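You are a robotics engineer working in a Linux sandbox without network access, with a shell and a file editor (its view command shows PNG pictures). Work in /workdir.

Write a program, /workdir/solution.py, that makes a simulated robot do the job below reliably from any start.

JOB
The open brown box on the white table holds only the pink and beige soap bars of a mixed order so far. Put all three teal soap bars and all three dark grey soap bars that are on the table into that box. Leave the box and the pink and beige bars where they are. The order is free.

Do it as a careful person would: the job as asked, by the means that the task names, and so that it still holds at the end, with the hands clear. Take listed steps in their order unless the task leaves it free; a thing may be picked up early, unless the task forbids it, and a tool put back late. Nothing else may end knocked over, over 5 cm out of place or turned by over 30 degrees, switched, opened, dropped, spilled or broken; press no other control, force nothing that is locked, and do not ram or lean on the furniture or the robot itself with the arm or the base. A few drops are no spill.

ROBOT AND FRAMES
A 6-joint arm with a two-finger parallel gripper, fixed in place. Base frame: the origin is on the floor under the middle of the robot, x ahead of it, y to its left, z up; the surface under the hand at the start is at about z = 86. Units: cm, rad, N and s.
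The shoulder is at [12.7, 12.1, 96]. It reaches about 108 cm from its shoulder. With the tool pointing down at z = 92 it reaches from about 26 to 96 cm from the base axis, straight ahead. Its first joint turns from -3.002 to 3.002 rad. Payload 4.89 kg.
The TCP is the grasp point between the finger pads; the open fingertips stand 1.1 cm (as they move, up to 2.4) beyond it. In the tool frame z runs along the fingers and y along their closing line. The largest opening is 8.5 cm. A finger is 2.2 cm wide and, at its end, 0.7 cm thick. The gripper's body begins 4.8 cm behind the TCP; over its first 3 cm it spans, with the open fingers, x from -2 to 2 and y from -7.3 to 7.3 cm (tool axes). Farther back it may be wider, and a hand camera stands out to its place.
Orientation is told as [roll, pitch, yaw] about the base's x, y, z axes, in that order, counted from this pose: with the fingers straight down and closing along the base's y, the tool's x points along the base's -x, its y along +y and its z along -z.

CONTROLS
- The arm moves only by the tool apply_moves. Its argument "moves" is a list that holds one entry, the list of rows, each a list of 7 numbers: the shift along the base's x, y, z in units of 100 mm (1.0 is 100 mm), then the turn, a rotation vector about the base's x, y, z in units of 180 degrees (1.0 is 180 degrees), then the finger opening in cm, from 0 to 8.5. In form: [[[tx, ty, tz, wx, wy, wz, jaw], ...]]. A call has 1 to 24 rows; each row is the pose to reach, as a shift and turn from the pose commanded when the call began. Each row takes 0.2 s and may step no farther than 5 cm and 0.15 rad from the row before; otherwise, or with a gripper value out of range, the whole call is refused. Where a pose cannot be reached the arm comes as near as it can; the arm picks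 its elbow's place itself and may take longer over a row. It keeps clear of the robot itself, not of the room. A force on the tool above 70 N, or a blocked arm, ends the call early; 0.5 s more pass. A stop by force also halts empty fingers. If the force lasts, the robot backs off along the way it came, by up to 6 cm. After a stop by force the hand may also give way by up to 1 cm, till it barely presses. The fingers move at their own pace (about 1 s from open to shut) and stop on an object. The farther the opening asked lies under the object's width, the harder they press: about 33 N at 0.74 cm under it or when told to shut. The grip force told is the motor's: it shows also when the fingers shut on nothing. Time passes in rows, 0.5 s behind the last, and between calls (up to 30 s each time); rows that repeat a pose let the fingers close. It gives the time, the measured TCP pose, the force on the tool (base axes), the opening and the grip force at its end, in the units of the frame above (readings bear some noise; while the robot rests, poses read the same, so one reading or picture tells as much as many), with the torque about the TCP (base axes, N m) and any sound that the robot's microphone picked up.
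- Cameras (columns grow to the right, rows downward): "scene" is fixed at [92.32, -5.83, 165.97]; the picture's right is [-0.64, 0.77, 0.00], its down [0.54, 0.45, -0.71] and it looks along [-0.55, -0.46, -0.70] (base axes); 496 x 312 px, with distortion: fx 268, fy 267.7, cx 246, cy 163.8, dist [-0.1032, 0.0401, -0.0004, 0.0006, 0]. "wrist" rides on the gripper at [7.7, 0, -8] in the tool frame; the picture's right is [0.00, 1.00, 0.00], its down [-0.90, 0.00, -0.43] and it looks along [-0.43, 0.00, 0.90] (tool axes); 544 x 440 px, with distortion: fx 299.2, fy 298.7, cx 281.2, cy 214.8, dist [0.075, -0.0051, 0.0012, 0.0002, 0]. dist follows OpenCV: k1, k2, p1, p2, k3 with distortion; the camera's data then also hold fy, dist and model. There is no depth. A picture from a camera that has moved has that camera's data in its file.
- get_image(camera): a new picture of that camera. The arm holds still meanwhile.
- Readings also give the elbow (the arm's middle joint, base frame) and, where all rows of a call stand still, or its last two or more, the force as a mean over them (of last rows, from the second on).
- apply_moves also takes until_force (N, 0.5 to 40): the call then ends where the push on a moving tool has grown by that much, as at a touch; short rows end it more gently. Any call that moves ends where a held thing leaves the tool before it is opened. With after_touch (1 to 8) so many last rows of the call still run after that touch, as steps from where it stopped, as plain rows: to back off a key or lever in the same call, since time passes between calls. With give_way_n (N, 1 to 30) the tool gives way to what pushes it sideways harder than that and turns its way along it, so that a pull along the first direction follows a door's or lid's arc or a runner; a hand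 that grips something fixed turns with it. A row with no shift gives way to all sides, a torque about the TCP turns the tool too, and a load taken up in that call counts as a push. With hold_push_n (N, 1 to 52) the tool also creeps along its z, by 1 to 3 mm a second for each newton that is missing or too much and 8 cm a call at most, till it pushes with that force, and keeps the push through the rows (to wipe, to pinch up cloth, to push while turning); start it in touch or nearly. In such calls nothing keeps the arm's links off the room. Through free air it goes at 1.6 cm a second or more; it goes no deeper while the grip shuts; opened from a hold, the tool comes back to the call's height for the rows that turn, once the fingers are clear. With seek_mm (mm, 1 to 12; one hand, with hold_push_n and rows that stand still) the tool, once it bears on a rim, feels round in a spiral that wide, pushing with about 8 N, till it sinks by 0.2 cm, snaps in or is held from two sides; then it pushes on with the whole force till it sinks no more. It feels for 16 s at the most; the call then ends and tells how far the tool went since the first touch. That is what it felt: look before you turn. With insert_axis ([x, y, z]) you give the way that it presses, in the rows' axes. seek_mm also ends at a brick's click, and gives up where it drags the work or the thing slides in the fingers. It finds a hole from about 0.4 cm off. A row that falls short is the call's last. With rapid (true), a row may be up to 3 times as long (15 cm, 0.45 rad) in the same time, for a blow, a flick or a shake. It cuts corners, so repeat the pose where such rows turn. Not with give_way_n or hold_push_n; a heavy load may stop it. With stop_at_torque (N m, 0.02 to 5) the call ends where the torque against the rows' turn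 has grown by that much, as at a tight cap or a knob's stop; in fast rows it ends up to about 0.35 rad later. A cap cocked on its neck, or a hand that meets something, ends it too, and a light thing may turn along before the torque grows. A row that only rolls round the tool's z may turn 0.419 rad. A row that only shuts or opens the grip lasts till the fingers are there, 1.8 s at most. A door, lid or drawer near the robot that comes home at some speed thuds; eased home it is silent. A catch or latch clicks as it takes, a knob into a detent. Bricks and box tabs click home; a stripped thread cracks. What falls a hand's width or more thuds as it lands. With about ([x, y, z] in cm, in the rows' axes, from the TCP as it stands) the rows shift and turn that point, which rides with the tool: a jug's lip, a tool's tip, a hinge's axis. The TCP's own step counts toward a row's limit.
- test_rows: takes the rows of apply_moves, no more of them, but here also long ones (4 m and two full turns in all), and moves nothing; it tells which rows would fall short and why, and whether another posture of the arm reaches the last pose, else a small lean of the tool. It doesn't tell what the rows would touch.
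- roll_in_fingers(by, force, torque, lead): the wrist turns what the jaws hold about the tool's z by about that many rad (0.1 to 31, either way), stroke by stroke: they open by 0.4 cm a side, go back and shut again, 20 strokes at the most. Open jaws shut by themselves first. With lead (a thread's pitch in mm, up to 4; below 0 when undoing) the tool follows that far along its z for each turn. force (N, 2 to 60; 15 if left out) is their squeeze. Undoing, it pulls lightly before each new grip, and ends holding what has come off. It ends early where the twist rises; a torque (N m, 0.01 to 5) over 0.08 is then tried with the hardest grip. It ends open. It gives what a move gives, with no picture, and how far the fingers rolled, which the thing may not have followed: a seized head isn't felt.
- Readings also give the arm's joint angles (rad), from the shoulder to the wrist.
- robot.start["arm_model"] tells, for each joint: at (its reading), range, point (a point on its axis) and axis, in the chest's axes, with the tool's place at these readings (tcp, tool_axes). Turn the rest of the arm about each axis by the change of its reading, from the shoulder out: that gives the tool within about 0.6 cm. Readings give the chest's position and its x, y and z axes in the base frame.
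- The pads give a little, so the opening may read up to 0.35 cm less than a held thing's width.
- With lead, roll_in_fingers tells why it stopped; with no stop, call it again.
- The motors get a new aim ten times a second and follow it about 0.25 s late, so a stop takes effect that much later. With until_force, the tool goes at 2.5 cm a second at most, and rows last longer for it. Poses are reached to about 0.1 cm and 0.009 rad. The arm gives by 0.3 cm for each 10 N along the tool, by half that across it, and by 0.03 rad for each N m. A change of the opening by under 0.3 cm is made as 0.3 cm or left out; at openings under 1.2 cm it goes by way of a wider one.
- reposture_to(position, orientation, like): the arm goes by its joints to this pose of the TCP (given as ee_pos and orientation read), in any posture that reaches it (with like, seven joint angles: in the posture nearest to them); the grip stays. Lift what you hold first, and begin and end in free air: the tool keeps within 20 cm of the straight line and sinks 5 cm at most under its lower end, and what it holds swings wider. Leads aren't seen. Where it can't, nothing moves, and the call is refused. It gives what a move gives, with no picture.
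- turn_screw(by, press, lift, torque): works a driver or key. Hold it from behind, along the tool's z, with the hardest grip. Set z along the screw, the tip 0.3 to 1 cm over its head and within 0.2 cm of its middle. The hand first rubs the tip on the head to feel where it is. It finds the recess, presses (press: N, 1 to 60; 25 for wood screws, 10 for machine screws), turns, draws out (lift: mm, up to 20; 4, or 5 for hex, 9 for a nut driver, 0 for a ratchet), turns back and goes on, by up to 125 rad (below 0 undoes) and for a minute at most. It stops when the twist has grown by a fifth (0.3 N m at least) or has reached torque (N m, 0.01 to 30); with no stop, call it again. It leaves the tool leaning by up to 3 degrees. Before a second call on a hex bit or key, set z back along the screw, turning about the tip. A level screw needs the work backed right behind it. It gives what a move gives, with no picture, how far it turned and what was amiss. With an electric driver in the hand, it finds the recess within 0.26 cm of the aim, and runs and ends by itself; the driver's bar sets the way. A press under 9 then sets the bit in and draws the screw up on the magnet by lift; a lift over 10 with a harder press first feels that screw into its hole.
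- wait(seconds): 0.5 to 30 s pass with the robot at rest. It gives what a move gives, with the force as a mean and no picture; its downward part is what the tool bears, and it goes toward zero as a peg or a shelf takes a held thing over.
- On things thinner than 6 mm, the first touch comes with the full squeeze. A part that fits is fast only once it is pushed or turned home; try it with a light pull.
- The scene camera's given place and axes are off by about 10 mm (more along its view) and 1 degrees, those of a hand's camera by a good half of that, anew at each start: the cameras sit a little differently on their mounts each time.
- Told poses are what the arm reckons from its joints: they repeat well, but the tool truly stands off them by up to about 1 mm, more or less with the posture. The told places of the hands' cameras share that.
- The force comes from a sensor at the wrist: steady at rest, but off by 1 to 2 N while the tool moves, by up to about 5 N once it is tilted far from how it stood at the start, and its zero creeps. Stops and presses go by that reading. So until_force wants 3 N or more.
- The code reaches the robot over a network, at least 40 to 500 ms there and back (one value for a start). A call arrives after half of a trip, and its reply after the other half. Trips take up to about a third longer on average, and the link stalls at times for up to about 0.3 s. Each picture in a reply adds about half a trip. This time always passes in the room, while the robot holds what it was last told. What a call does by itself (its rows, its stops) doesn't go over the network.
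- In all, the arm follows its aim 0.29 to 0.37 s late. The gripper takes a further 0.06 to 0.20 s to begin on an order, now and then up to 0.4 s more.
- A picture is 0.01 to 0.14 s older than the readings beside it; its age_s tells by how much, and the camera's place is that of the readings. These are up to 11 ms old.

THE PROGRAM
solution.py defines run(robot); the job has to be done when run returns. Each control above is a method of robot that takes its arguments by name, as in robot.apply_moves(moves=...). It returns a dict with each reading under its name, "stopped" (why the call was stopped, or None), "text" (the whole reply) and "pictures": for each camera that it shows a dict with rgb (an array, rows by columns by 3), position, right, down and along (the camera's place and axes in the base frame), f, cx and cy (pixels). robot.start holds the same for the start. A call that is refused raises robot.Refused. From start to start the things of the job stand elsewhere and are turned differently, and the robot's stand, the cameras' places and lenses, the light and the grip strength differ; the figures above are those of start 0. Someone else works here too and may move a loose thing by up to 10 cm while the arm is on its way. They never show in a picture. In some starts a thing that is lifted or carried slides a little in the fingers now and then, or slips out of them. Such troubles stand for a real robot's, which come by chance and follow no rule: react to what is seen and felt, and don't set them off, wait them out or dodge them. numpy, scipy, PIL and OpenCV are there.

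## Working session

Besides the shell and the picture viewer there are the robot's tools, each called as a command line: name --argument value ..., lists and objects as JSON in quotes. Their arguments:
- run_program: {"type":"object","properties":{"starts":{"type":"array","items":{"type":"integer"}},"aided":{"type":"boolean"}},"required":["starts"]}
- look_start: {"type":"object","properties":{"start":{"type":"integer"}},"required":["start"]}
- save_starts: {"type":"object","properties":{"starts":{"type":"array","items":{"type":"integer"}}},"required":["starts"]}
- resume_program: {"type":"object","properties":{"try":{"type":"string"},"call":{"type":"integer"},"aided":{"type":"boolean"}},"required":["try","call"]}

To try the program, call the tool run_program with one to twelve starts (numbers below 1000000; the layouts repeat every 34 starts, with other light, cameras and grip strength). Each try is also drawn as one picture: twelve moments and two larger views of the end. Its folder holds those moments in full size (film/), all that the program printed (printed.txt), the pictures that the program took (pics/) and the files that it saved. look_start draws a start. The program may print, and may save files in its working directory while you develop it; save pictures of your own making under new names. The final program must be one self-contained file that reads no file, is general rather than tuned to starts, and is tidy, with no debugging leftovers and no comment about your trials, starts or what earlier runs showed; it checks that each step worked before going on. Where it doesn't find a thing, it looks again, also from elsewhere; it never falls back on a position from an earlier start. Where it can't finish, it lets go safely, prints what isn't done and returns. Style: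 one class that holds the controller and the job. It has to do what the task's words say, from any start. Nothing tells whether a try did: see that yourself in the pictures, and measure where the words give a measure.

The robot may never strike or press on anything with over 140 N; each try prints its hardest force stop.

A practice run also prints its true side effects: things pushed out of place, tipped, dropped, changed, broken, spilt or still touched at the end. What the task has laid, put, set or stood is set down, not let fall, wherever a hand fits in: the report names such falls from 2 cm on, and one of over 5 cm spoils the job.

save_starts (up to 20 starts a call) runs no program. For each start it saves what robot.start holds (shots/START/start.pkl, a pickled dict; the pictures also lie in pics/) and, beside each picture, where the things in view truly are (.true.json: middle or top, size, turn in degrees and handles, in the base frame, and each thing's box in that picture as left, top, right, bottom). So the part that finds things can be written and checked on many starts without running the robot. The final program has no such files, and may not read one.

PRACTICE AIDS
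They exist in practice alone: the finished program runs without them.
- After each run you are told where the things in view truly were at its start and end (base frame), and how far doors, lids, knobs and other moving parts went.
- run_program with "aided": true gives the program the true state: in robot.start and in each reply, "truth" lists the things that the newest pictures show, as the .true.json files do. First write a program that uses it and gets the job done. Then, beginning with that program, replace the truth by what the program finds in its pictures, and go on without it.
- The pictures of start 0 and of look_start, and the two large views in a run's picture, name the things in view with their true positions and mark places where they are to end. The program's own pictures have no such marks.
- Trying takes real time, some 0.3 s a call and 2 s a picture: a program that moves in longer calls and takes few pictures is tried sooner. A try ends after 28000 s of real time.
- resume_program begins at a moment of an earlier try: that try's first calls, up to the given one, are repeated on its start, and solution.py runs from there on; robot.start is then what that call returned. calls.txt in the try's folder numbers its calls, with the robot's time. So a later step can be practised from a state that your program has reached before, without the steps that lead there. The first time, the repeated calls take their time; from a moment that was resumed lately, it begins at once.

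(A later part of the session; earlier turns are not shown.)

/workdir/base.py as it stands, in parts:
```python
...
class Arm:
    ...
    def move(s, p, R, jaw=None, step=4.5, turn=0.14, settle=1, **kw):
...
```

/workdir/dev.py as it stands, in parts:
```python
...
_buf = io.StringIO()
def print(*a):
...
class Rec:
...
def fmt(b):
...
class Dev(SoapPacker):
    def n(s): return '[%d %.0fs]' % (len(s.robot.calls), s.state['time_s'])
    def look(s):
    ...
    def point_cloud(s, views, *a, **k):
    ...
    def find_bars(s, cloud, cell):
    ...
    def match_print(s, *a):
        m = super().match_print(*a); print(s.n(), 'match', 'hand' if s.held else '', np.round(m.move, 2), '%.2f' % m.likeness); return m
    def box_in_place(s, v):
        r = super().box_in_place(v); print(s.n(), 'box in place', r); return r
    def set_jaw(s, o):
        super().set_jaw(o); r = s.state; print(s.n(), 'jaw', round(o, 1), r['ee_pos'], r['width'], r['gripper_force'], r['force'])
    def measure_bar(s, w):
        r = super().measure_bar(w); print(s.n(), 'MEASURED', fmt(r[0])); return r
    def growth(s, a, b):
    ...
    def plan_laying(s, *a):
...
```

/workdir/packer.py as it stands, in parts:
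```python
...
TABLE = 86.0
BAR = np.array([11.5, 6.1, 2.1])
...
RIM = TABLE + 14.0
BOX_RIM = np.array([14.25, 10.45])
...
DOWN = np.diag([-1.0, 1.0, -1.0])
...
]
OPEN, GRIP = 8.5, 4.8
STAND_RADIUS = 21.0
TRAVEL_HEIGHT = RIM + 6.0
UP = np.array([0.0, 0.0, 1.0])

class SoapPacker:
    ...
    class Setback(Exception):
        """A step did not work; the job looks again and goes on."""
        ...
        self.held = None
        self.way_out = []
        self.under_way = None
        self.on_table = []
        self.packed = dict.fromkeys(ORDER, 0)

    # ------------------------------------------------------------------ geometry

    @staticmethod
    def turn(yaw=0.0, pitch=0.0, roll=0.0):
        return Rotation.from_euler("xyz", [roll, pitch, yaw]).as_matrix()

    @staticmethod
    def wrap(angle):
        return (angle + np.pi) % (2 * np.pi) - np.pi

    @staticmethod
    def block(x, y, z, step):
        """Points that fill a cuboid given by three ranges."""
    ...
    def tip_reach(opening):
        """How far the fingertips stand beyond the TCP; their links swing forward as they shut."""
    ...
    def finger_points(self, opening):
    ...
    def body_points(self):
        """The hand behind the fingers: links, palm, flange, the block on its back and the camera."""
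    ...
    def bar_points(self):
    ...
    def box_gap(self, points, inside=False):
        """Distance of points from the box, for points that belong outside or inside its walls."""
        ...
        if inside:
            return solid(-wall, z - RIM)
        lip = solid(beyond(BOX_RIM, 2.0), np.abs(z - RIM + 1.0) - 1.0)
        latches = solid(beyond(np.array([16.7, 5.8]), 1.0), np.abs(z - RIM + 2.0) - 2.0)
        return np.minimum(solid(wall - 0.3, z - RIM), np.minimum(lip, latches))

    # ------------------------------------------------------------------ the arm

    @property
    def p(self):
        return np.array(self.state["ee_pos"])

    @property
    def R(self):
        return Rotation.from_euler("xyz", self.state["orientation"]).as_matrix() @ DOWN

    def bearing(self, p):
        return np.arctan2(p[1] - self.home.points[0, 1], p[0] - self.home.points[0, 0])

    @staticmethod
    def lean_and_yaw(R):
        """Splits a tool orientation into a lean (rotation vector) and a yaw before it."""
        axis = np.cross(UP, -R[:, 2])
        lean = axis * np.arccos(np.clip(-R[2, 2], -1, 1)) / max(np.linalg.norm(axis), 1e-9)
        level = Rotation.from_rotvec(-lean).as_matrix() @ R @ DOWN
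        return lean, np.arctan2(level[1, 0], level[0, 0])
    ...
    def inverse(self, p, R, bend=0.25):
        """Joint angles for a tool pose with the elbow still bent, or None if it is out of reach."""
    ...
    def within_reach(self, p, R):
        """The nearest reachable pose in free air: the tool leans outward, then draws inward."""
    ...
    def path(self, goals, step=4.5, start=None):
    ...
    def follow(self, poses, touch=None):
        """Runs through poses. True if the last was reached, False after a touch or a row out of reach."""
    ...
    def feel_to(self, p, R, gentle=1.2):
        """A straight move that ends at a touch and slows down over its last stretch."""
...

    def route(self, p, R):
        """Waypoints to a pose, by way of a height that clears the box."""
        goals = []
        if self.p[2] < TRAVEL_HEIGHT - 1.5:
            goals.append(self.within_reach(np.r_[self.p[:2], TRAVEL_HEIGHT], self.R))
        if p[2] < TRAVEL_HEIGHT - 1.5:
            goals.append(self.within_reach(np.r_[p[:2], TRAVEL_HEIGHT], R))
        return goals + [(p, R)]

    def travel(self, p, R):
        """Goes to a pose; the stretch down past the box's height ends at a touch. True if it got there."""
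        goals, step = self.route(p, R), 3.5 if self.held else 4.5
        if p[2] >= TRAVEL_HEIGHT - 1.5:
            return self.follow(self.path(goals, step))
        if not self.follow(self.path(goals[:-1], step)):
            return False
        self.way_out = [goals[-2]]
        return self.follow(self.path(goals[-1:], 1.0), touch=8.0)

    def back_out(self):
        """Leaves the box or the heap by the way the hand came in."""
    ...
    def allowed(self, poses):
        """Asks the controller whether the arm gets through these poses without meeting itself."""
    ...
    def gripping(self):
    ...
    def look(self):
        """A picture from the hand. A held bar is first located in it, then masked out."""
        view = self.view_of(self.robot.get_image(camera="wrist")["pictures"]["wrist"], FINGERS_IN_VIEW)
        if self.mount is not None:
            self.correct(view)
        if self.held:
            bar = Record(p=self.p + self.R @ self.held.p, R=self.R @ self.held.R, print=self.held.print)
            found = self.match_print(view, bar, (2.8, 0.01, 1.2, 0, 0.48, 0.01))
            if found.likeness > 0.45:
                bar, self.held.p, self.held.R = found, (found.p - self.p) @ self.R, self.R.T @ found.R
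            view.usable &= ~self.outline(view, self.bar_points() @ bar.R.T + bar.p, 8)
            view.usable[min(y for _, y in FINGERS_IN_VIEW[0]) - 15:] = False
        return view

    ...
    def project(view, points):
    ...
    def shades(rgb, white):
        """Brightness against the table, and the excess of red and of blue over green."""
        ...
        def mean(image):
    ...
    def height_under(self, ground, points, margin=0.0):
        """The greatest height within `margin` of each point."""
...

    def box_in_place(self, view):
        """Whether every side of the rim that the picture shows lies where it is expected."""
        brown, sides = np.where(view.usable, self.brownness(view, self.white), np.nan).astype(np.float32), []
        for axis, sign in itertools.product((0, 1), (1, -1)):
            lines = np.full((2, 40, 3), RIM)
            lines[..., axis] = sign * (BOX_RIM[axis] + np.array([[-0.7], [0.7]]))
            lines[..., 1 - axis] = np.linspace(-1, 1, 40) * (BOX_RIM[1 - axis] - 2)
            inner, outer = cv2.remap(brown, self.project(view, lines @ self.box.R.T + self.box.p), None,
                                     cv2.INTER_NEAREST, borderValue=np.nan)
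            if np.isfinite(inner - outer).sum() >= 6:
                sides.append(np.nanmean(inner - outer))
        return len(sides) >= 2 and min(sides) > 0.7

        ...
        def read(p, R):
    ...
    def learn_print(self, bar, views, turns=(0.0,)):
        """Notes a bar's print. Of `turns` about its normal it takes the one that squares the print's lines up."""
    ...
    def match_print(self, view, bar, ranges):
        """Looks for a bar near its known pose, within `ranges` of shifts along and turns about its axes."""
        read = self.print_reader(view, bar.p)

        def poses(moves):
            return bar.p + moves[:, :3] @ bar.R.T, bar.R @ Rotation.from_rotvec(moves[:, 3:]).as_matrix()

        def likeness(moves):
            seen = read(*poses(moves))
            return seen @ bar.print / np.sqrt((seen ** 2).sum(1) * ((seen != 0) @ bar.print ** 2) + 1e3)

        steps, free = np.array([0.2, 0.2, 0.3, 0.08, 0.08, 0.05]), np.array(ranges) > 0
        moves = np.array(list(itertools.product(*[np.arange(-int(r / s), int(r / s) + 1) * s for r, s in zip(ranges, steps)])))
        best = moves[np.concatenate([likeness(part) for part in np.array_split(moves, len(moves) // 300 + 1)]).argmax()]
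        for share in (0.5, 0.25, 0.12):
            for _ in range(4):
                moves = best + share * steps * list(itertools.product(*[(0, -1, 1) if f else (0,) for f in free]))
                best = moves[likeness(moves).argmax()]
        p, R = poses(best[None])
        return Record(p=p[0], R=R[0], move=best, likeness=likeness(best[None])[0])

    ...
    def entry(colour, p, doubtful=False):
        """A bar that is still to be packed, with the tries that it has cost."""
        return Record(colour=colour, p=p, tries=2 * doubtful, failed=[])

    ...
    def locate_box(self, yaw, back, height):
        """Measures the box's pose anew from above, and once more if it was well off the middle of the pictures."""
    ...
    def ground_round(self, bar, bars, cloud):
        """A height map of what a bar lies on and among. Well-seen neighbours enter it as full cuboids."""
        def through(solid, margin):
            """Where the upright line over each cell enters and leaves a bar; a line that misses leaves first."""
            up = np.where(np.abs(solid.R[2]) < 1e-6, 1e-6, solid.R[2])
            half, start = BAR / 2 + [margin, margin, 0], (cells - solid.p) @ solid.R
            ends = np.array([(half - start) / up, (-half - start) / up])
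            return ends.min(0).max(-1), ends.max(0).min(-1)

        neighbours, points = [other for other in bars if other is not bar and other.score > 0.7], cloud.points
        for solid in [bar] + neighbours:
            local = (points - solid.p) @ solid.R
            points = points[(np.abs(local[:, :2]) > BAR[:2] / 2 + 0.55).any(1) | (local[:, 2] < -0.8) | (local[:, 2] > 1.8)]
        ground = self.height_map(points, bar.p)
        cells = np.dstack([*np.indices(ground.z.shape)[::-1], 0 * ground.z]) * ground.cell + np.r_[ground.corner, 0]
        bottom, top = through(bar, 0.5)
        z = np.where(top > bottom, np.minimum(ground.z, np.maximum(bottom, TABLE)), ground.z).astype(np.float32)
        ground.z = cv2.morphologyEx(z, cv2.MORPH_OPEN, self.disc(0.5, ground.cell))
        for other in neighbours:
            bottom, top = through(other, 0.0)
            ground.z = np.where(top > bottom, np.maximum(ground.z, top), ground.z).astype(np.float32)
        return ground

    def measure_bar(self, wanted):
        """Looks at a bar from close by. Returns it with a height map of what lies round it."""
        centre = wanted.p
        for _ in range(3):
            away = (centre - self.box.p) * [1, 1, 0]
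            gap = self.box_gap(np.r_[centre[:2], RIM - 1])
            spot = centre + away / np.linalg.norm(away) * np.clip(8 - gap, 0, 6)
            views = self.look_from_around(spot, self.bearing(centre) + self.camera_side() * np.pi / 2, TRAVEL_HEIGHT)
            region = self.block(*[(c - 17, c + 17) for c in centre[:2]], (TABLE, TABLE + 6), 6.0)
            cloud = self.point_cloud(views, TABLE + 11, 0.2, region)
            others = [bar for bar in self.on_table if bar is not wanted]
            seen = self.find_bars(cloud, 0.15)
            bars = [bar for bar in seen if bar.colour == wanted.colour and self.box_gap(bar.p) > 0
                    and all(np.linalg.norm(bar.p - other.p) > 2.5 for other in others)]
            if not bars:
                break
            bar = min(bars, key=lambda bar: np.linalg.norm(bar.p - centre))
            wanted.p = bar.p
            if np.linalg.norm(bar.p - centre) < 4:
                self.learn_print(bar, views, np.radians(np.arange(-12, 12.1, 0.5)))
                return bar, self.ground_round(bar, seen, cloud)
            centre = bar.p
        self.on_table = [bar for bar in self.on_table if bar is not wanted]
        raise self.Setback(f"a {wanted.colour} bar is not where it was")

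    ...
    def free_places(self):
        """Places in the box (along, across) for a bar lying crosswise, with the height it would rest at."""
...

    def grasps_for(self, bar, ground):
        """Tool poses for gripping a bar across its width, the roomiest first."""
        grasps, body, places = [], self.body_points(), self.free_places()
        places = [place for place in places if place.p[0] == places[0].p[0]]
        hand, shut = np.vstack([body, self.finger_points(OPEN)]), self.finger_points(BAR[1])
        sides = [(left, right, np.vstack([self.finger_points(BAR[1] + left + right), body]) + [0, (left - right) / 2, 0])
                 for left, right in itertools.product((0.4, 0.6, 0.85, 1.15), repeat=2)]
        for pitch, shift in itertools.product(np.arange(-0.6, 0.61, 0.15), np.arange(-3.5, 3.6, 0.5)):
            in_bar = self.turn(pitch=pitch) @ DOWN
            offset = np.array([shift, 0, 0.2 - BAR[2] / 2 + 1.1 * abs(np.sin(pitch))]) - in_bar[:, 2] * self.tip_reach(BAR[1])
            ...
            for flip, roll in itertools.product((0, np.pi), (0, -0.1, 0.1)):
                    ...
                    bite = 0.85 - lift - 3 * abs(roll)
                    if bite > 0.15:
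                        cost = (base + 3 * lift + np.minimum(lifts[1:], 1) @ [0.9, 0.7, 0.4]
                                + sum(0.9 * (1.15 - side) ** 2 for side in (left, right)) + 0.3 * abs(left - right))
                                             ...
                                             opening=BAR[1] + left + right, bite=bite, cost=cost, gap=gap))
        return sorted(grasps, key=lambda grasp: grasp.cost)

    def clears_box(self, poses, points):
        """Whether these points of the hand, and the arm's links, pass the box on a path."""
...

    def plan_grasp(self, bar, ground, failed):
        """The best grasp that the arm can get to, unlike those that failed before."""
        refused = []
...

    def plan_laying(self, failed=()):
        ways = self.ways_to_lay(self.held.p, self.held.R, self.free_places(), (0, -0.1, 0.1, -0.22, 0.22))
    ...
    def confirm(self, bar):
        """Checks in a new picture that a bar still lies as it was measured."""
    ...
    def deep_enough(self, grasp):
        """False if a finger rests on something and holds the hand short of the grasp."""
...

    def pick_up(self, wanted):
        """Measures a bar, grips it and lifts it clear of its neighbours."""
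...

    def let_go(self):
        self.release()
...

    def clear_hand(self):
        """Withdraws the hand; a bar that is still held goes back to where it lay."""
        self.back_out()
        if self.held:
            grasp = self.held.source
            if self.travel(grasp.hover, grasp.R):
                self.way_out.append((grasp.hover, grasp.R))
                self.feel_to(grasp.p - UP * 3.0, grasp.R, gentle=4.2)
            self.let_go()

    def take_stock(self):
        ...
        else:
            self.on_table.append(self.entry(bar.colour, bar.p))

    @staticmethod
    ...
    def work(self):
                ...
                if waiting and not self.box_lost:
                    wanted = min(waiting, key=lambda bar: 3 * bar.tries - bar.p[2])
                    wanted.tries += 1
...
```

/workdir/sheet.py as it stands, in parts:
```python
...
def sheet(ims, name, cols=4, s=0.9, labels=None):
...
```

View /workdir/tmp/a.png

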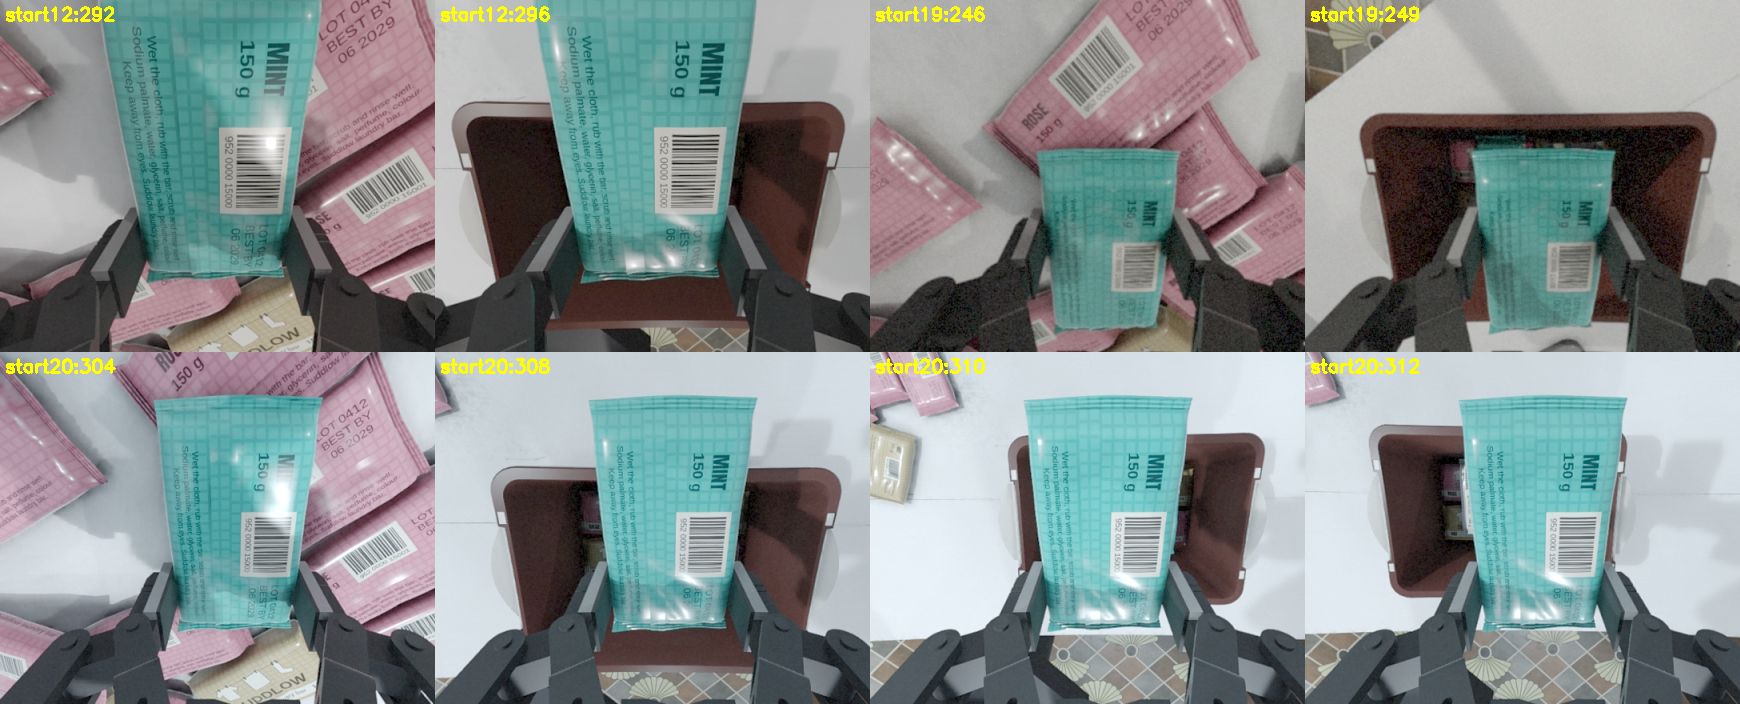

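```bash
cd /workdir && cp packer.py old_packer_010.py && python - <<'EOF'
import re
s=open('packer.py').read()
def rep(a,b,n=1):
    global s
    assert s.count(a)==n,(s.count(a),a)
    s=s.replace(a,b)
def cut(start,end):
    global s
    i=s.index(start); j=s.index(end,i); s=s[:i]+s[j:]

rep('''OPEN, GRIP = 8.5, 4.8
STAND_RADIUS = 21.0
TRAVEL_HEIGHT = RIM + 6.0
''','''OPEN, GRIP, NARROW = 8.5, 4.8, 1.5
STAND_RADIUS = 21.0
TRAVEL_HEIGHT, CARRY_HEIGHT = RIM + 6.0, RIM + 13.0
''')

rep('''    def route(self, p, R):
        """Waypoints to a pose, by way of a height that clears the box."""
        goals = []
        if self.p[2] < TRAVEL_HEIGHT - 1.5:
            goals.append(self.within_reach(np.r_[self.p[:2], TRAVEL_HEIGHT], self.R))
        if p[2] < TRAVEL_HEIGHT - 1.5:
            goals.append(self.within_reach(np.r_[p[:2], TRAVEL_HEIGHT], R))
        return goals + [(p, R)]
''','''    @property
    def safe_height(self):
        """Where the hand clears the box, even with a bar hanging from it by one end."""
        return CARRY_HEIGHT if self.held else TRAVEL_HEIGHT

    def route(self, p, R):
        """Waypoints to a pose, by way of the safe height."""
        ends = [end for end in ((self.p, self.R), (p, R)) if end[0][2] < self.safe_height - 1.5]
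        return [self.within_reach(np.r_[at[:2], self.safe_height], facing) for at, facing in ends] + [(p, R)]
''')
rep('''        if p[2] >= TRAVEL_HEIGHT - 1.5:
            return self.follow''','''        if p[2] >= self.safe_height - 1.5:
            return self.follow''')

rep('''            found = self.match_print(view, bar, (2.8, 0.01, 1.2, 0, 0.48, 0.01))
            if found.likeness > 0.45:
''','''            found = self.match_print(view, bar, (2.8, 0.01, 1.2, 0, 0.48, 0.01))
            self.held.steady = found.likeness > 0.45 and abs(found.move[4]) < 0.25
            if found.likeness > 0.45:
''')
rep('''            return seen @ bar.print / np.sqrt((seen ** 2).sum(1) * ((seen != 0) @ bar.print ** 2) + 1e3)

''','''            return seen @ bar.print / np.sqrt((seen ** 2).sum(1) * ((seen != 0) @ bar.print ** 2) + 1e3)

        def likeliest(moves):
            alike = np.concatenate([likeness(part) for part in np.array_split(moves, len(moves) // 300 + 1)])
            return moves[(alike - np.abs(moves) @ [0.02, 0.02, 0.08, 0.2, 0.2, 0.2]).argmax()]

''')
rep('''        best = moves[np.concatenate([likeness(part) for part in np.array_split(moves, len(moves) // 300 + 1)]).argmax()]
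''','''        best = likeliest(moves)
''')
rep('''                moves = best + share * steps * list(itertools.product(*[(0, -1, 1) if f else (0,) for f in free]))
                best = moves[likeness(moves).argmax()]
''','''                best = likeliest(best + share * steps * list(itertools.product(*[(0, -1, 1) if f else (0,) for f in free])))
''')
cut('    def box_in_place(self, view):','    @staticmethod\n    def face_through')

rep('''        return Record(colour=colour, p=p, tries=2 * doubtful, failed=[])''','''        return Record(colour=colour, p=p, tries=2 * doubtful, cramped=0.0, failed=[])''')

rep('''            ground.z = np.where(top > bottom, np.maximum(ground.z, top), ground.z).astype(np.float32)
        return ground
''','''            ground.z = np.where(top > bottom, np.maximum(ground.z, top), ground.z).astype(np.float32)
        return ground

    def bare_table(self, views, points):
        """Whether most pictures show the white table at these points."""
        votes = 0
        for view in views:
            light, red, blue = self.shades(cv2.GaussianBlur(view.rgb, (0, 0), 1.5), self.white)
            white = np.where((light > 0.45) & (np.hypot(red, blue) < 0.09), 1, -1) * view.usable
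            votes += cv2.remap(white.astype(np.float32), self.project(view, points), None, cv2.INTER_NEAREST)
        return votes > 0
''')
rep('''                self.learn_print(bar, views, np.radians(np.arange(-12, 12.1, 0.5)))
                return bar, self.ground_round(bar, seen, cloud)
''','''                self.learn_print(bar, views, np.radians(np.arange(-12, 12.1, 0.5)))
                bar.ground, bar.views = self.ground_round(bar, seen, cloud), views
                return bar
''')
rep('''        """Looks at a bar from close by. Returns it with a height map of what lies round it."""''','''        """Looks at a bar from close by. Returns its pose and print, and a height map of what lies round it."""''')

rep('''    def grasps_for(self, bar, ground):
        """Tool poses for gripping a bar across its width, the roomiest first."""
        grasps, body, places = [], self.body_points(), self.free_places()
''','''    def grasps_for(self, bar):
        """Tool poses for gripping a bar across its width, the roomiest first."""
        grasps, ground, body, places = [], bar.ground, self.body_points(), self.free_places()
''')
rep('''                    if bite > 0.15:
''','''                    if bite > 0.15 + abs(shift) * (0.05 + 0.25 * abs(pitch)):
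''')
rep('''        return sorted(grasps, key=lambda grasp: grasp.cost)
''','''        return sorted([grasp for grasp in grasps if grasp.cost < 8], key=lambda grasp: grasp.cost)
''')

i=s.index('    def plan_grasp(self'); j=s.index('    def plan_laying(self')
s=s[:i]+'''    def approachable(self, way, hand):
        """Whether the arm brings these points of the hand to a pose along the fingers. Notes where that begins."""
        if self.inverse(way.p, way.R) is None:
            return False
        for back in (6.0, 11.0):
            way.hover = way.p - back * way.R[:, 2]
            try:
                goals = self.route(way.hover, way.R) + [(way.p, way.R)]
            except self.Setback:
                continue
            if self.clears_box(self.path(goals[-2:], 3.0, goals[-3] if len(goals) > 2 else None), hand) \\
                    and self.allowed(self.path(goals)):
                return True
        return False

    def plan_grasp(self, bar, failed):
        """The best grasp that the arm can get to, unlike those that failed before."""
        refused = []
        for grasp in self.grasps_for(bar):
            if any(np.linalg.norm(grasp.p - old.p) < 0.7 and np.trace(grasp.R.T @ old.R) > 2.99 for old in failed):
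                continue
            if any(np.allclose(grasp.R, old.R) and np.linalg.norm(grasp.p - old.p) < 1.5 for old in refused):
                continue
            load = (self.bar_points() * 0.9 @ bar.R.T + bar.p - grasp.p) @ grasp.R
            if self.approachable(grasp, np.vstack([self.body_points(), self.finger_points(grasp.opening), load])):
                return grasp
            refused.append(grasp)
        return None

    def awkwardness(self, p):
        """How far places lie within the hand's room from the box, or outside the arm's easy reach."""
        reach = np.linalg.norm(p[..., :2] - self.home.points[0, :2], axis=-1)
        return np.maximum(9.5 - self.box_gap(p * [1, 1, 0] + UP * (RIM - 1)), 0) + np.maximum(np.abs(reach - 58) - 25, 0)

    def slides_for(self, bar):
        """Shifts over bare table that take a bar to a handier place, the best first."""
        shifts = np.array([length * self.turn(angle)[:, 0] for length in (3, 5, 7, 9) for angle in np.arange(24) * np.pi / 12])
        sole = self.block((-6.2, 6.2), (-3.5, 3.5), (0, 0), 0.9) @ bar.R.T + bar.p
        swept = np.hstack([sole + share * shifts[:, None] for share in (0.5, 1.0)]) * [1, 1, 0] + UP * TABLE
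        covered = (np.abs((swept - bar.p) @ bar.R[:, :2]) < BAR[:2] / 2 + 1.5).all(-1)
        free = self.bare_table(bar.views, swept) & (self.height_under(bar.ground, swept) < TABLE + 1.0)
        blocked = (~free & ~covered).mean(1)
        gain = self.awkwardness(bar.p) - self.awkwardness(bar.p + shifts)
        worth = gain - 0.2 * np.linalg.norm(shifts, axis=1) - 60 * blocked
        return [shifts[k] for k in np.argsort(-worth) if worth[k] > 0.5 and blocked[k] < 0.06]

    def plan_slide(self, bar):
        """A pose that sets the fingertips on a bar lying flat on the table, with a shift to draw it by."""
        shifts = self.slides_for(bar)[:6] if bar.p[2] < TABLE + 1.8 else []
        hand, ways = np.vstack([self.body_points(), self.finger_points(OPEN)]), []
        spots = self.block((-3, 3), (-1.5, 1.5), (BAR[2] / 2,) * 2, 1.5)
        for yaw, pitch in itertools.product(np.arange(12) * np.pi / 6, np.arange(-0.75, 0.76, 0.15)):
            R = bar.R @ self.turn(yaw, pitch) @ DOWN
            p = spots @ bar.R.T + bar.p + UP * 1.1 * abs(np.sin(pitch)) - R[:, 2] * self.tip_reach(NARROW)
            points = p[:, None] + hand @ R.T
            gap = np.min([self.box_gap(points - back * R[:, 2]).min(1) for back in (0, 3, 6, 10)], axis=0)
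            clear = (points[..., 2] - self.height_under(bar.ground, points, 0.6)).min(1) > 1.0
            cost = (2 * abs(pitch) + np.abs(spots) @ [0.2, 0.3, 0] + np.maximum(2.5 - gap, 0)
                    + 0.1 * abs(self.wrap(self.lean_and_yaw(R)[1] - self.bearing(bar.p))))
            ways += [Record(p=p[k], R=R, cost=cost[k]) for k in np.flatnonzero(clear & (gap > 0.8))]
        for way in sorted(ways, key=lambda way: way.cost):
            for way.shift in shifts:
                end = Record(p=way.p + way.shift, R=way.R)
                if self.clears_box([(way.p + share * way.shift, way.R) for share in (0, 0.5, 1)], hand):
                    if self.approachable(way, hand) and self.approachable(end, hand):
                        way.exit = end.hover
                        return way
                    break
        return None

'''+s[j:]

i=s.index('    def pick_up(self'); j=s.index('    def let_go(self')
s=s[:i]+'''    def hover_over(self, bar, way):
        """Brings the hand to the start of its approach and checks that the bar is still there."""
        if not self.travel(way.hover, way.R):
            self.pile = None
            raise self.Setback("the hand does not get over the bar")
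        self.confirm(bar)
        self.way_out.append((way.hover, way.R))

    def slide(self, bar, way):
        """Draws a bar over the table with the fingertips on its back."""
        self.hover_over(bar, way)
        self.set_jaw(NARROW)
        self.feel_to(way.p + way.R[:, 2] * 1.0, way.R, gentle=2.0)
        if not self.state["stopped"] or (way.p - self.p) @ way.R[:, 2] > 0.8:
            raise self.Setback("the fingertips do not come to rest on the bar")
        pressed = self.p - UP * 0.15
        self.follow([(pressed + share * way.shift, way.R) for share in np.linspace(0, 1, 21)], touch=25.0)
        self.way_out = [(way.exit + self.p - way.p - way.shift, way.R)]
        self.back_out()

    def choose_grasp(self, wanted):
        """Measures a bar and plans its grasp. One that lies awkwardly is first drawn into the open."""
        for slides in range(3):
            bar = self.measure_bar(wanted)
            grasp = self.plan_grasp(bar, wanted.failed)
            way = self.plan_slide(bar) if slides < 2 and (grasp is None or grasp.cost > 2.5) else None
            if way is None:
                break
            self.slide(bar, way)
            wanted.p = bar.p + way.shift
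        if grasp is None:
            raise self.Setback(f"the fingers have no room at a {bar.colour} bar")
        wanted.cramped = grasp.cost
        if grasp.cost > 1.9 and wanted.tries == 1 and any(other.tries == 0 for other in self.on_table):
            raise self.Setback(f"a {bar.colour} bar is hemmed in, others go first")
        return bar, grasp

    def pick_up(self, wanted):
        """Grips a bar, lifts it clear of its neighbours and checks that it sits firmly in the hand."""
        bar, grasp = self.choose_grasp(wanted)
        wanted.failed.append(grasp)
        self.jaw = grasp.opening
        self.hover_over(bar, grasp)
        self.feel_to(grasp.p, grasp.R)
        self.confirm(bar)
        if self.deep_enough(grasp):
            self.set_jaw(GRIP)
        if not (self.gripping() and self.deep_enough(grasp)):
            self.set_jaw(grasp.opening)
            raise self.Setback("the fingers get no proper hold of the bar")
        along = bar.R[:, 0] @ self.R
        held = Record(p=(bar.p - self.p) @ self.R * [1, 0, 1], R=DOWN @ self.turn(pitch=np.arctan(-along[2] / along[0])),
                      source=grasp)
        gripped = Record(p=self.p + self.R @ held.p, R=self.R @ held.R)
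        self.learn_print(gripped, [self.look()])
        self.held, held.print = held, gripped.print
        self.under_way = wanted
        self.on_table = [other for other in self.on_table if other is not wanted]
        self.follow(self.path([self.way_out[-1]], step=2.0))
        self.look()
        if not held.steady:
            self.set_down()
            raise self.Setback("the bar turns in the fingers")
        self.back_out()

    def lay_in_box(self):
        """Carries the held bar to the box, finds the box anew and sets the bar down in it by touch."""
        failed = []
        for attempt in range(4):
            self.locate_box(self.lean_and_yaw(self.plan_laying(failed).R)[1], 4.0, RIM + 18)
            way = self.plan_laying(failed)
            above = np.r_[way.p[:2], TRAVEL_HEIGHT - 1], way.R
            if self.travel(*above):
                self.way_out = [above]
                if self.feel_to(way.p + UP * 1.2, way.R, gentle=0):
                    self.feel_to(way.p - UP * 3.0, way.R, gentle=4.2)
                if self.state["stopped"] and self.p[2] - way.p[2] < 0.9 + 0.4 * attempt:
                    self.let_go()
                    return
            failed.append(way)
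            self.back_out()
        raise self.Setback("the bar finds no rest in the box")

'''+s[j:]

rep('''    def clear_hand(self):
        """Withdraws the hand; a bar that is still held goes back to where it lay."""
        self.back_out()
        if self.held:
            grasp = self.held.source
            if self.travel(grasp.hover, grasp.R):
                self.way_out.append((grasp.hover, grasp.R))
                self.feel_to(grasp.p - UP * 3.0, grasp.R, gentle=4.2)
            self.let_go()
''','''    def set_down(self):
        """From the start of its grasp's approach, lowers the held bar back to where it lay."""
        grasp = self.held.source
        if self.feel_to(grasp.p, grasp.R):
            self.feel_to(grasp.p - UP * 3.0, grasp.R, gentle=3.0)
        self.let_go()

    def clear_hand(self):
        """Withdraws the hand; a bar that is still held goes back to where it lay."""
        self.back_out()
        if self.held:
            grasp = self.held.source
            if self.travel(grasp.hover, grasp.R):
                self.way_out.append((grasp.hover, grasp.R))
                self.set_down()
            else:
                self.let_go()
''')
rep('''            self.on_table.append(self.entry(bar.colour, bar.p))
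''','''            bar.tries -= 0.7
            self.on_table.append(bar)
''')
rep('''key=lambda bar: 3 * bar.tries - bar.p[2])''','''key=lambda bar: 3 * bar.tries + bar.cramped - bar.p[2])''')
open('packer.py','w').write(s)

d=open('dev.py').read()
d=d.replace('''    def box_in_place(s, v):
        r = super().box_in_place(v); print(s.n(), 'box in place', r); return r
''','''    def plan_slide(s, bar):
        t = time.process_time(); g = super().plan_slide(bar)
        if g: print(s.n(), 'SLIDE', np.round((g.p - bar.p) @ bar.R, 2), 'rpy', np.round(Rotation.from_matrix(g.R @ DOWN).as_euler('xyz'), 2), 'shift', np.round(g.shift, 1), 'cost %.2f %.1fs' % (g.cost, time.process_time() - t))
        else: print(s.n(), 'no slide %.1fs' % (time.process_time() - t))
        return g
''').replace("fmt(r[0])","fmt(r)")
open('dev.py','w').write(d)
EOF
cat > resume.py <<'EOF'


def run(robot):
    L = pickle.load(open('/workdir/runs/%s/log.pkl' % RUN, 'rb'))
    last = robot.start
    r = Rec(robot); r.start = L['start']; d = Dev(r); d.scans = []; d.piles = []
    d.state = robot.apply_moves(moves=[[[0,0,0,0,0,0,8.5]]])
    d.mount, d.white = L['mount'], L['white']
    d.box = [x for x in L['scans'] if x['call'] <= CALL and x['box'] is not None][-1]['box']; d.box_lost = False
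    try: SCRIPT(d)
    except Exception: print(traceback.format_exc())
    open('dev.txt', 'w').write(_buf.getvalue())
    pickle.dump(dict(start=L['start'], calls=r.calls, scans=d.scans, piles=d.piles, mount=d.mount, white=d.white), open('log.pkl', 'wb'))
EOF
cat > t10.py <<'EOF'
from off import *
import time
ims=[]
for run,call in [a.split(':') for a in sys.argv[1:]]:
    L,s,view,state,pics=load(run)
    s.allowed=lambda poses: True
    sc=[x for x in L['scans'] if x['call']>=int(call)][0]
    s.box=sc['box']; vs=[view(i) for i in sc['ids']]
    s.pile=Record(z=np.full((226,226),88.4,np.float32),corner=np.array([-17.,-17]),cell=0.15,widened={})
    state(sc['call'])
    c=s.point_cloud(vs,*sc['a'],**sc['k'])
    B=s.find_bars(c,0.15); b=B[0]
    b.ground,b.views=s.ground_round(b,B,c),vs; g=b.ground
    cells=np.dstack([*np.indices(g.z.shape)[::-1],0*g.z])*g.cell+np.r_[g.corner,TABLE]
    bare=s.bare_table(vs,cells)
    im=cv2.applyColorMap(np.clip((g.z-85.5)*42,0,255).astype(np.uint8),cv2.COLORMAP_TURBO); im[bare]=im[bare]//2+127
    im=cv2.resize(im,None,fx=2,fy=2,interpolation=cv2.INTER_NEAREST)
    px=lambda P:((P[:,:2]-g.corner)/g.cell*2+1).astype(np.int32)
    rect=np.array([[1,1,0],[1,-1,0],[-1,-1,0],[-1,1,0]])
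    cv2.polylines(im,[px(rect*BAR/2@b.R.T+b.p)],True,(0,255,255),1)
    cv2.polylines(im,[px(rect*np.r_[BOX_RIM,0]@s.box.R.T+s.box.p)],True,(0,0,255),1)
    t0=time.time(); k=s.plan_grasp(b,[]); print(run,b.colour,np.round(b.p,1),'awk %.1f'%s.awkwardness(b.p),'grasp',k and round(k.cost,2),'%.1fs'%(time.time()-t0))
    t0=time.time(); k=s.plan_slide(b); print('%.1fs'%(time.time()-t0),len(s.slides_for(b)))
    if k:
        print('   ',np.round((k.p-b.p)@b.R,2),np.round(Rotation.from_matrix(k.R@DOWN).as_euler('xyz'),2),np.round(k.shift,1),'cost %.2f'%k.cost)
        cv2.polylines(im,[px(rect*BAR/2@b.R.T+b.p+k.shift)],True,(0,255,0),1)
    ims+= [im[::-1].copy(), vs[0].rgb[...,::-1].clip(0,255).astype(np.uint8)]
sheet(ims,'tmp/a.png',4,0.8)
EOF
python t10.py 010_start18:318 010_start3:168 010_start20:168 010_start19:170 010_start5:200 010_start12:158 010_start12:185 010_start20:250
```

```text
010_start18 dark grey [ 37.1 -45.4  87.1] awk 6.9 grasp None 0.4s
0.6s 42
    [ 0.   -1.4   3.74] [-0.01 -0.62 -2.44] [4.9 4.9 0. ] cost 1.35
010_start3 dark grey [ 28.7 -39.9  87.1] awk 3.7 grasp 6.18 0.5s
0.6s 45
    [-0.   -0.74  3.77] [ 0.01 -0.29 -1.92] [0. 5. 0.] cost 0.69
010_start20 dark grey [ 34.6 -38.1  87.1] awk 0.0 grasp 0.8 1.3s
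0.6s 0
010_start19 dark grey [ 53.6 -65.4  87. ] awk 0.0 grasp 0.72 1.2s
0.6s 0
010_start5 teal [ 32.7 -54.9  89.5] awk 10.5 grasp None 0.4s
0.5s 0
010_start12 dark grey [ 16.5 -23.7  87.1] awk 7.1 grasp 0.35 1.4s
0.6s 37
    [-0.   -0.    3.55] [-0.    0.01 -1.03] [ 7.8 -4.5  0. ] cost 0.01
010_start12 dark grey [ 38.  -68.5  87.1] awk 0.0 grasp 0.26 1.4s
0.6s 0
010_start20 teal [ 65.4 -56.   89.2] awk 0.0 grasp 3.7 1.3s
0.6s 0
```

View /workdir/tmp/a.png

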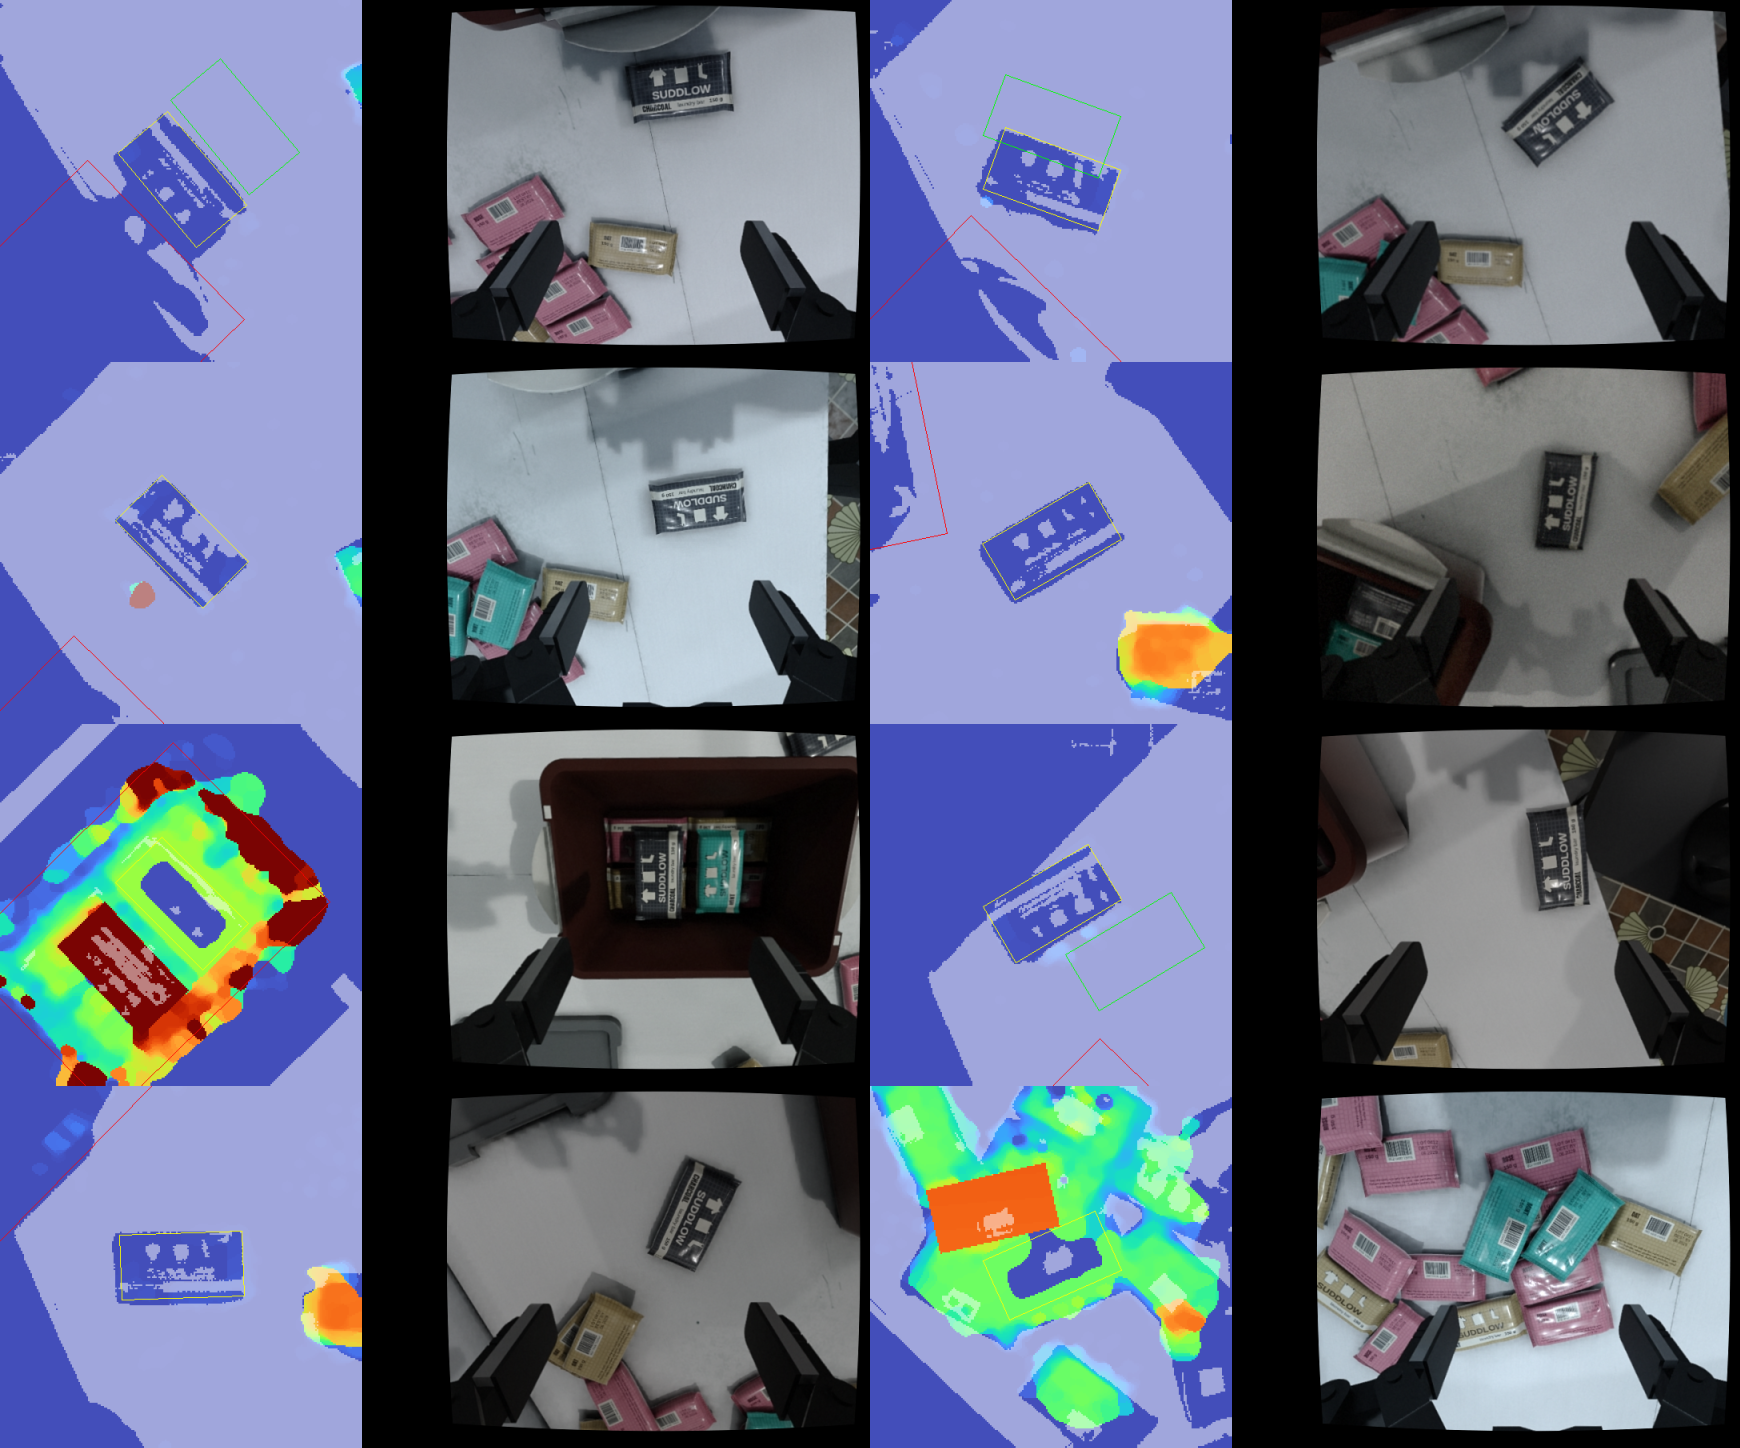

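```bash
cd /workdir && head -5 runs/010_start18/calls.txt; sed -n 298,306p runs/010_start18/calls.txt | cut -c1-150; cat packer.py dev.py resume.py > solution.py; cat >> solution.py <<'EOF'
RUN, CALL = '010_start18', 302
def SCRIPT(d):
    d.packed = {'teal': 3, 'dark grey': 2}
    d.on_table = [d.entry('dark grey', np.array([35., -43, 87]))]
    d.bearings_of_work = lambda: np.array([-1.4, -0.7])
    d.run()
EOF
```

```text
1 0.1 s get_image
2 3.8 s apply_moves
3 3.9 s get_image
4 5.5 s apply_moves
5 5.6 s get_image
298 468.3 s get_image
299 469.7 s apply_moves
300 469.8 s get_image
301 471.2 s apply_moves
302 471.4 s get_image
303 477.2 s apply_moves
304 477.4 s get_image
305 478.9 s apply_moves
306 479.0 s get_image
```

resume_program --try "010_start18" --call 302 --aided true

```text
start 18: the program ran to its end; ended at 587 s after 68 calls; force stops 0; side effects: none; picture: runs/011_start18/film.png
truly, at the start (base frame, cm): 
truly, at the end (base frame, cm): soap bar middle [23.1, -64.6, 91.5], turned 135.0 degrees; storage box middle [25.5, -60.8, 93.0], turned -135.0 degrees; soap bar middle [29.3, -58.9, 93.6], turned 134.0 degrees; soap bar middle [22.4, -64.0, 93.6], turned 135.0 degrees; soap bar middle [27.4, -57.1, 91.5], turned -46.0 degrees; soap bar middle [28.7, -58.2, 89.4], turned 135.0 degrees; soap bar middle [23.1, -64.7, 89.4], turned 135.0 degrees; right box-two latch middle [15.0, -71.3, 98.2], turned to 170.0 degrees (shut 0.0, open 170.0); left box-two latch middle [36.0, -50.3, 98.2], turned to 170.0 degrees (shut 0.0, open 170.0); soap bar middle [23.8, -67.4, 87.3], turned -135.0 degrees; soap bar middle [32.1, -59.1, 87.3], turned -135.0 degrees; soap bar middle [18.9, -62.5, 87.3], turned -135.0 degrees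; soap bar middle [27.1, -54.2, 87.3], turned -135.0 degrees; soap bar middle [62.6, -79.2, 89.1], turned 178.0 degrees; soap bar middle [61.3, -54.3, 87.0], turned 151.0 degrees
truly, parts that move: left box-two latch turns from 0 (shut) to 170 (open) degrees: 170 at the start, 170 to 170 on the way, 170 at the end; right box-two latch turns from 0 (shut) to 170 (open) degrees: 170 at the start, 170 to 170 on the way, 170 at the end
Done: all teal and dark grey bars lie in the box.
```

```bash
cd /workdir && cut -c1-200 runs/011_start18/dev.txt; python - <<'EOF'
import pickle
L=pickle.load(open('runs/011_start18/log.pkl','rb'))
for k,(n,kw,r) in enumerate(L['calls'][24:45],25):
    if n=='apply_moves': print(k,len(kw['moves'][0]),kw.get('until_force'),r['time_s'],r['ee_pos'],r['force'],r['width'],r['stopped'])
EOF
```

```text
[8 479s] box 4 [ 25.36 -61.02] 44.5 score 1.65
[16 489s]   bar dark grey [ 37.21 -45.69  87.09] rpy [ -0.  -0. 130.] s=0.88 own=0.67 con=2.95
[16 489s] MEASURED dark grey [ 37.21 -45.69  87.09] rpy [ -0.  -0. 131.] s=0.88 own=0.67 con=2.95
[18 489s] SLIDE [ 0.   -1.42  3.74] rpy [-0.01 -0.6  -2.43] shift [4.9 4.9 0. ] cost 1.35 0.6s
[22 506s] match  [ 0.   -0.03  0.    0.    0.    0.  ] 0.80
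[23 509s] jaw 1.5 [40.83, -42.64, 95.8] 1.48 0.1 [-0.9, -1.2, -1.2]
   [24] t=513.3 [38.27, -44.84, 90.73] [-1.3, -1.5, -0.3] 1.48 ['stopped in row 20: touch']
[34 528s]   bar dark grey [ 41.72 -40.8   86.99] rpy [ -0.  -0. 130.] s=0.86 own=0.58 con=2.75
[34 528s] MEASURED dark grey [ 41.72 -40.8   86.99] rpy [ -0.  -0. 130.] s=0.86 own=0.58 con=2.75
[35 528s] GRASP dark grey [ 41.4 -40.4  88.1] in bar [ 0.5  -0.    1.14] rpy [ 0.01  0.   -0.87] open 8.40 bite 0.76 cost 0.75 gap 1.7  1.1s
[38 541s] match  [-0.05  0.    0.    0.    0.    0.  ] 0.91
[40 546s] match  [-0.02 -0.03  0.    0.    0.    0.  ] 0.88
[41 548s] jaw 4.8 [41.38, -40.42, 88.15] 6.08 42.3 [-1.0, 0.0, -0.4]
[44 550s] match hand [0. 0. 0. 0. 0. 0.] 0.99
[45 553s] LAY [ 4.2  -0.91 94.72] [ 0.    0.   -0.79] gap 1.40 cost 6.66
[47 557s] match hand [ 0.   -0.02  0.    0.    0.    0.  ] 0.97
[49 559s] match hand [0.02 0.03 0.   0.   0.   0.  ] 0.97
[51 560s] match hand [ 0.    0.    0.    0.   -0.01  0.  ] 0.97
[53 562s] match hand [0.03 0.   0.   0.   0.   0.  ] 0.97
[53 562s] box 4 [ 25.36 -61.02] 44.5 score 1.00
[53 562s] LAY [ 4.2  -0.87 94.73] [-0.    0.01 -0.79] gap 1.40 cost 6.66
   [57] t=576.1 [29.01, -58.72, 94.76] [-1.3, -0.5, -0.4] 6.08 ['stopped in row 11: touch']
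[58 578s] jaw 7.1 [29.02, -58.72, 94.76] 7.13 0.0 [-0.9, -0.3, -0.2]
[67 586s] box 4 [ 25.36 -61.02] 44.5 score 1.65
[67 586s] growth 108.7
Done: all teal and dark grey bars lie in the box.
25 22 25.0 518.4 [43.24, -39.89, 90.7] [-2.4, -2.6, 3.2] 1.48 None
26 5 None 520.1 [45.73, -37.71, 95.53] [-1.1, -1.4, -1.6] 1.48 None
27 12 None 523.2 [37.38, -39.74, 105.94] [-0.1, 0.3, 0.2] 8.51 None
29 4 None 524.9 [41.87, -46.25, 106.05] [-0.7, 0.5, -0.1] 8.51 None
31 3 None 526.4 [37.48, -48.96, 106.01] [-0.2, 0.5, -0.1] 8.51 None
33 3 None 527.9 [34.15, -44.48, 106.0] [-0.4, -0.2, -0.4] 8.51 None
36 17 None 535.5 [41.37, -40.45, 105.95] [-0.8, -0.6, -0.6] 8.51 None
37 16 8.0 541.2 [41.37, -40.5, 94.19] [-0.8, -0.1, 0.1] 8.51 None
39 18 4.5 545.7 [41.38, -40.43, 88.12] [-0.7, -0.3, -0.2] 8.51 None
41 3 None 547.9 [41.38, -40.42, 88.15] [-1.0, 0.0, -0.4] 6.08 None
43 5 None 549.7 [41.37, -40.43, 94.09] [-1.0, -0.3, -2.1] 6.08 None
45 11 None 553.0 [41.42, -40.5, 106.08] [-0.8, -0.4, -2.1] 6.08 None
```

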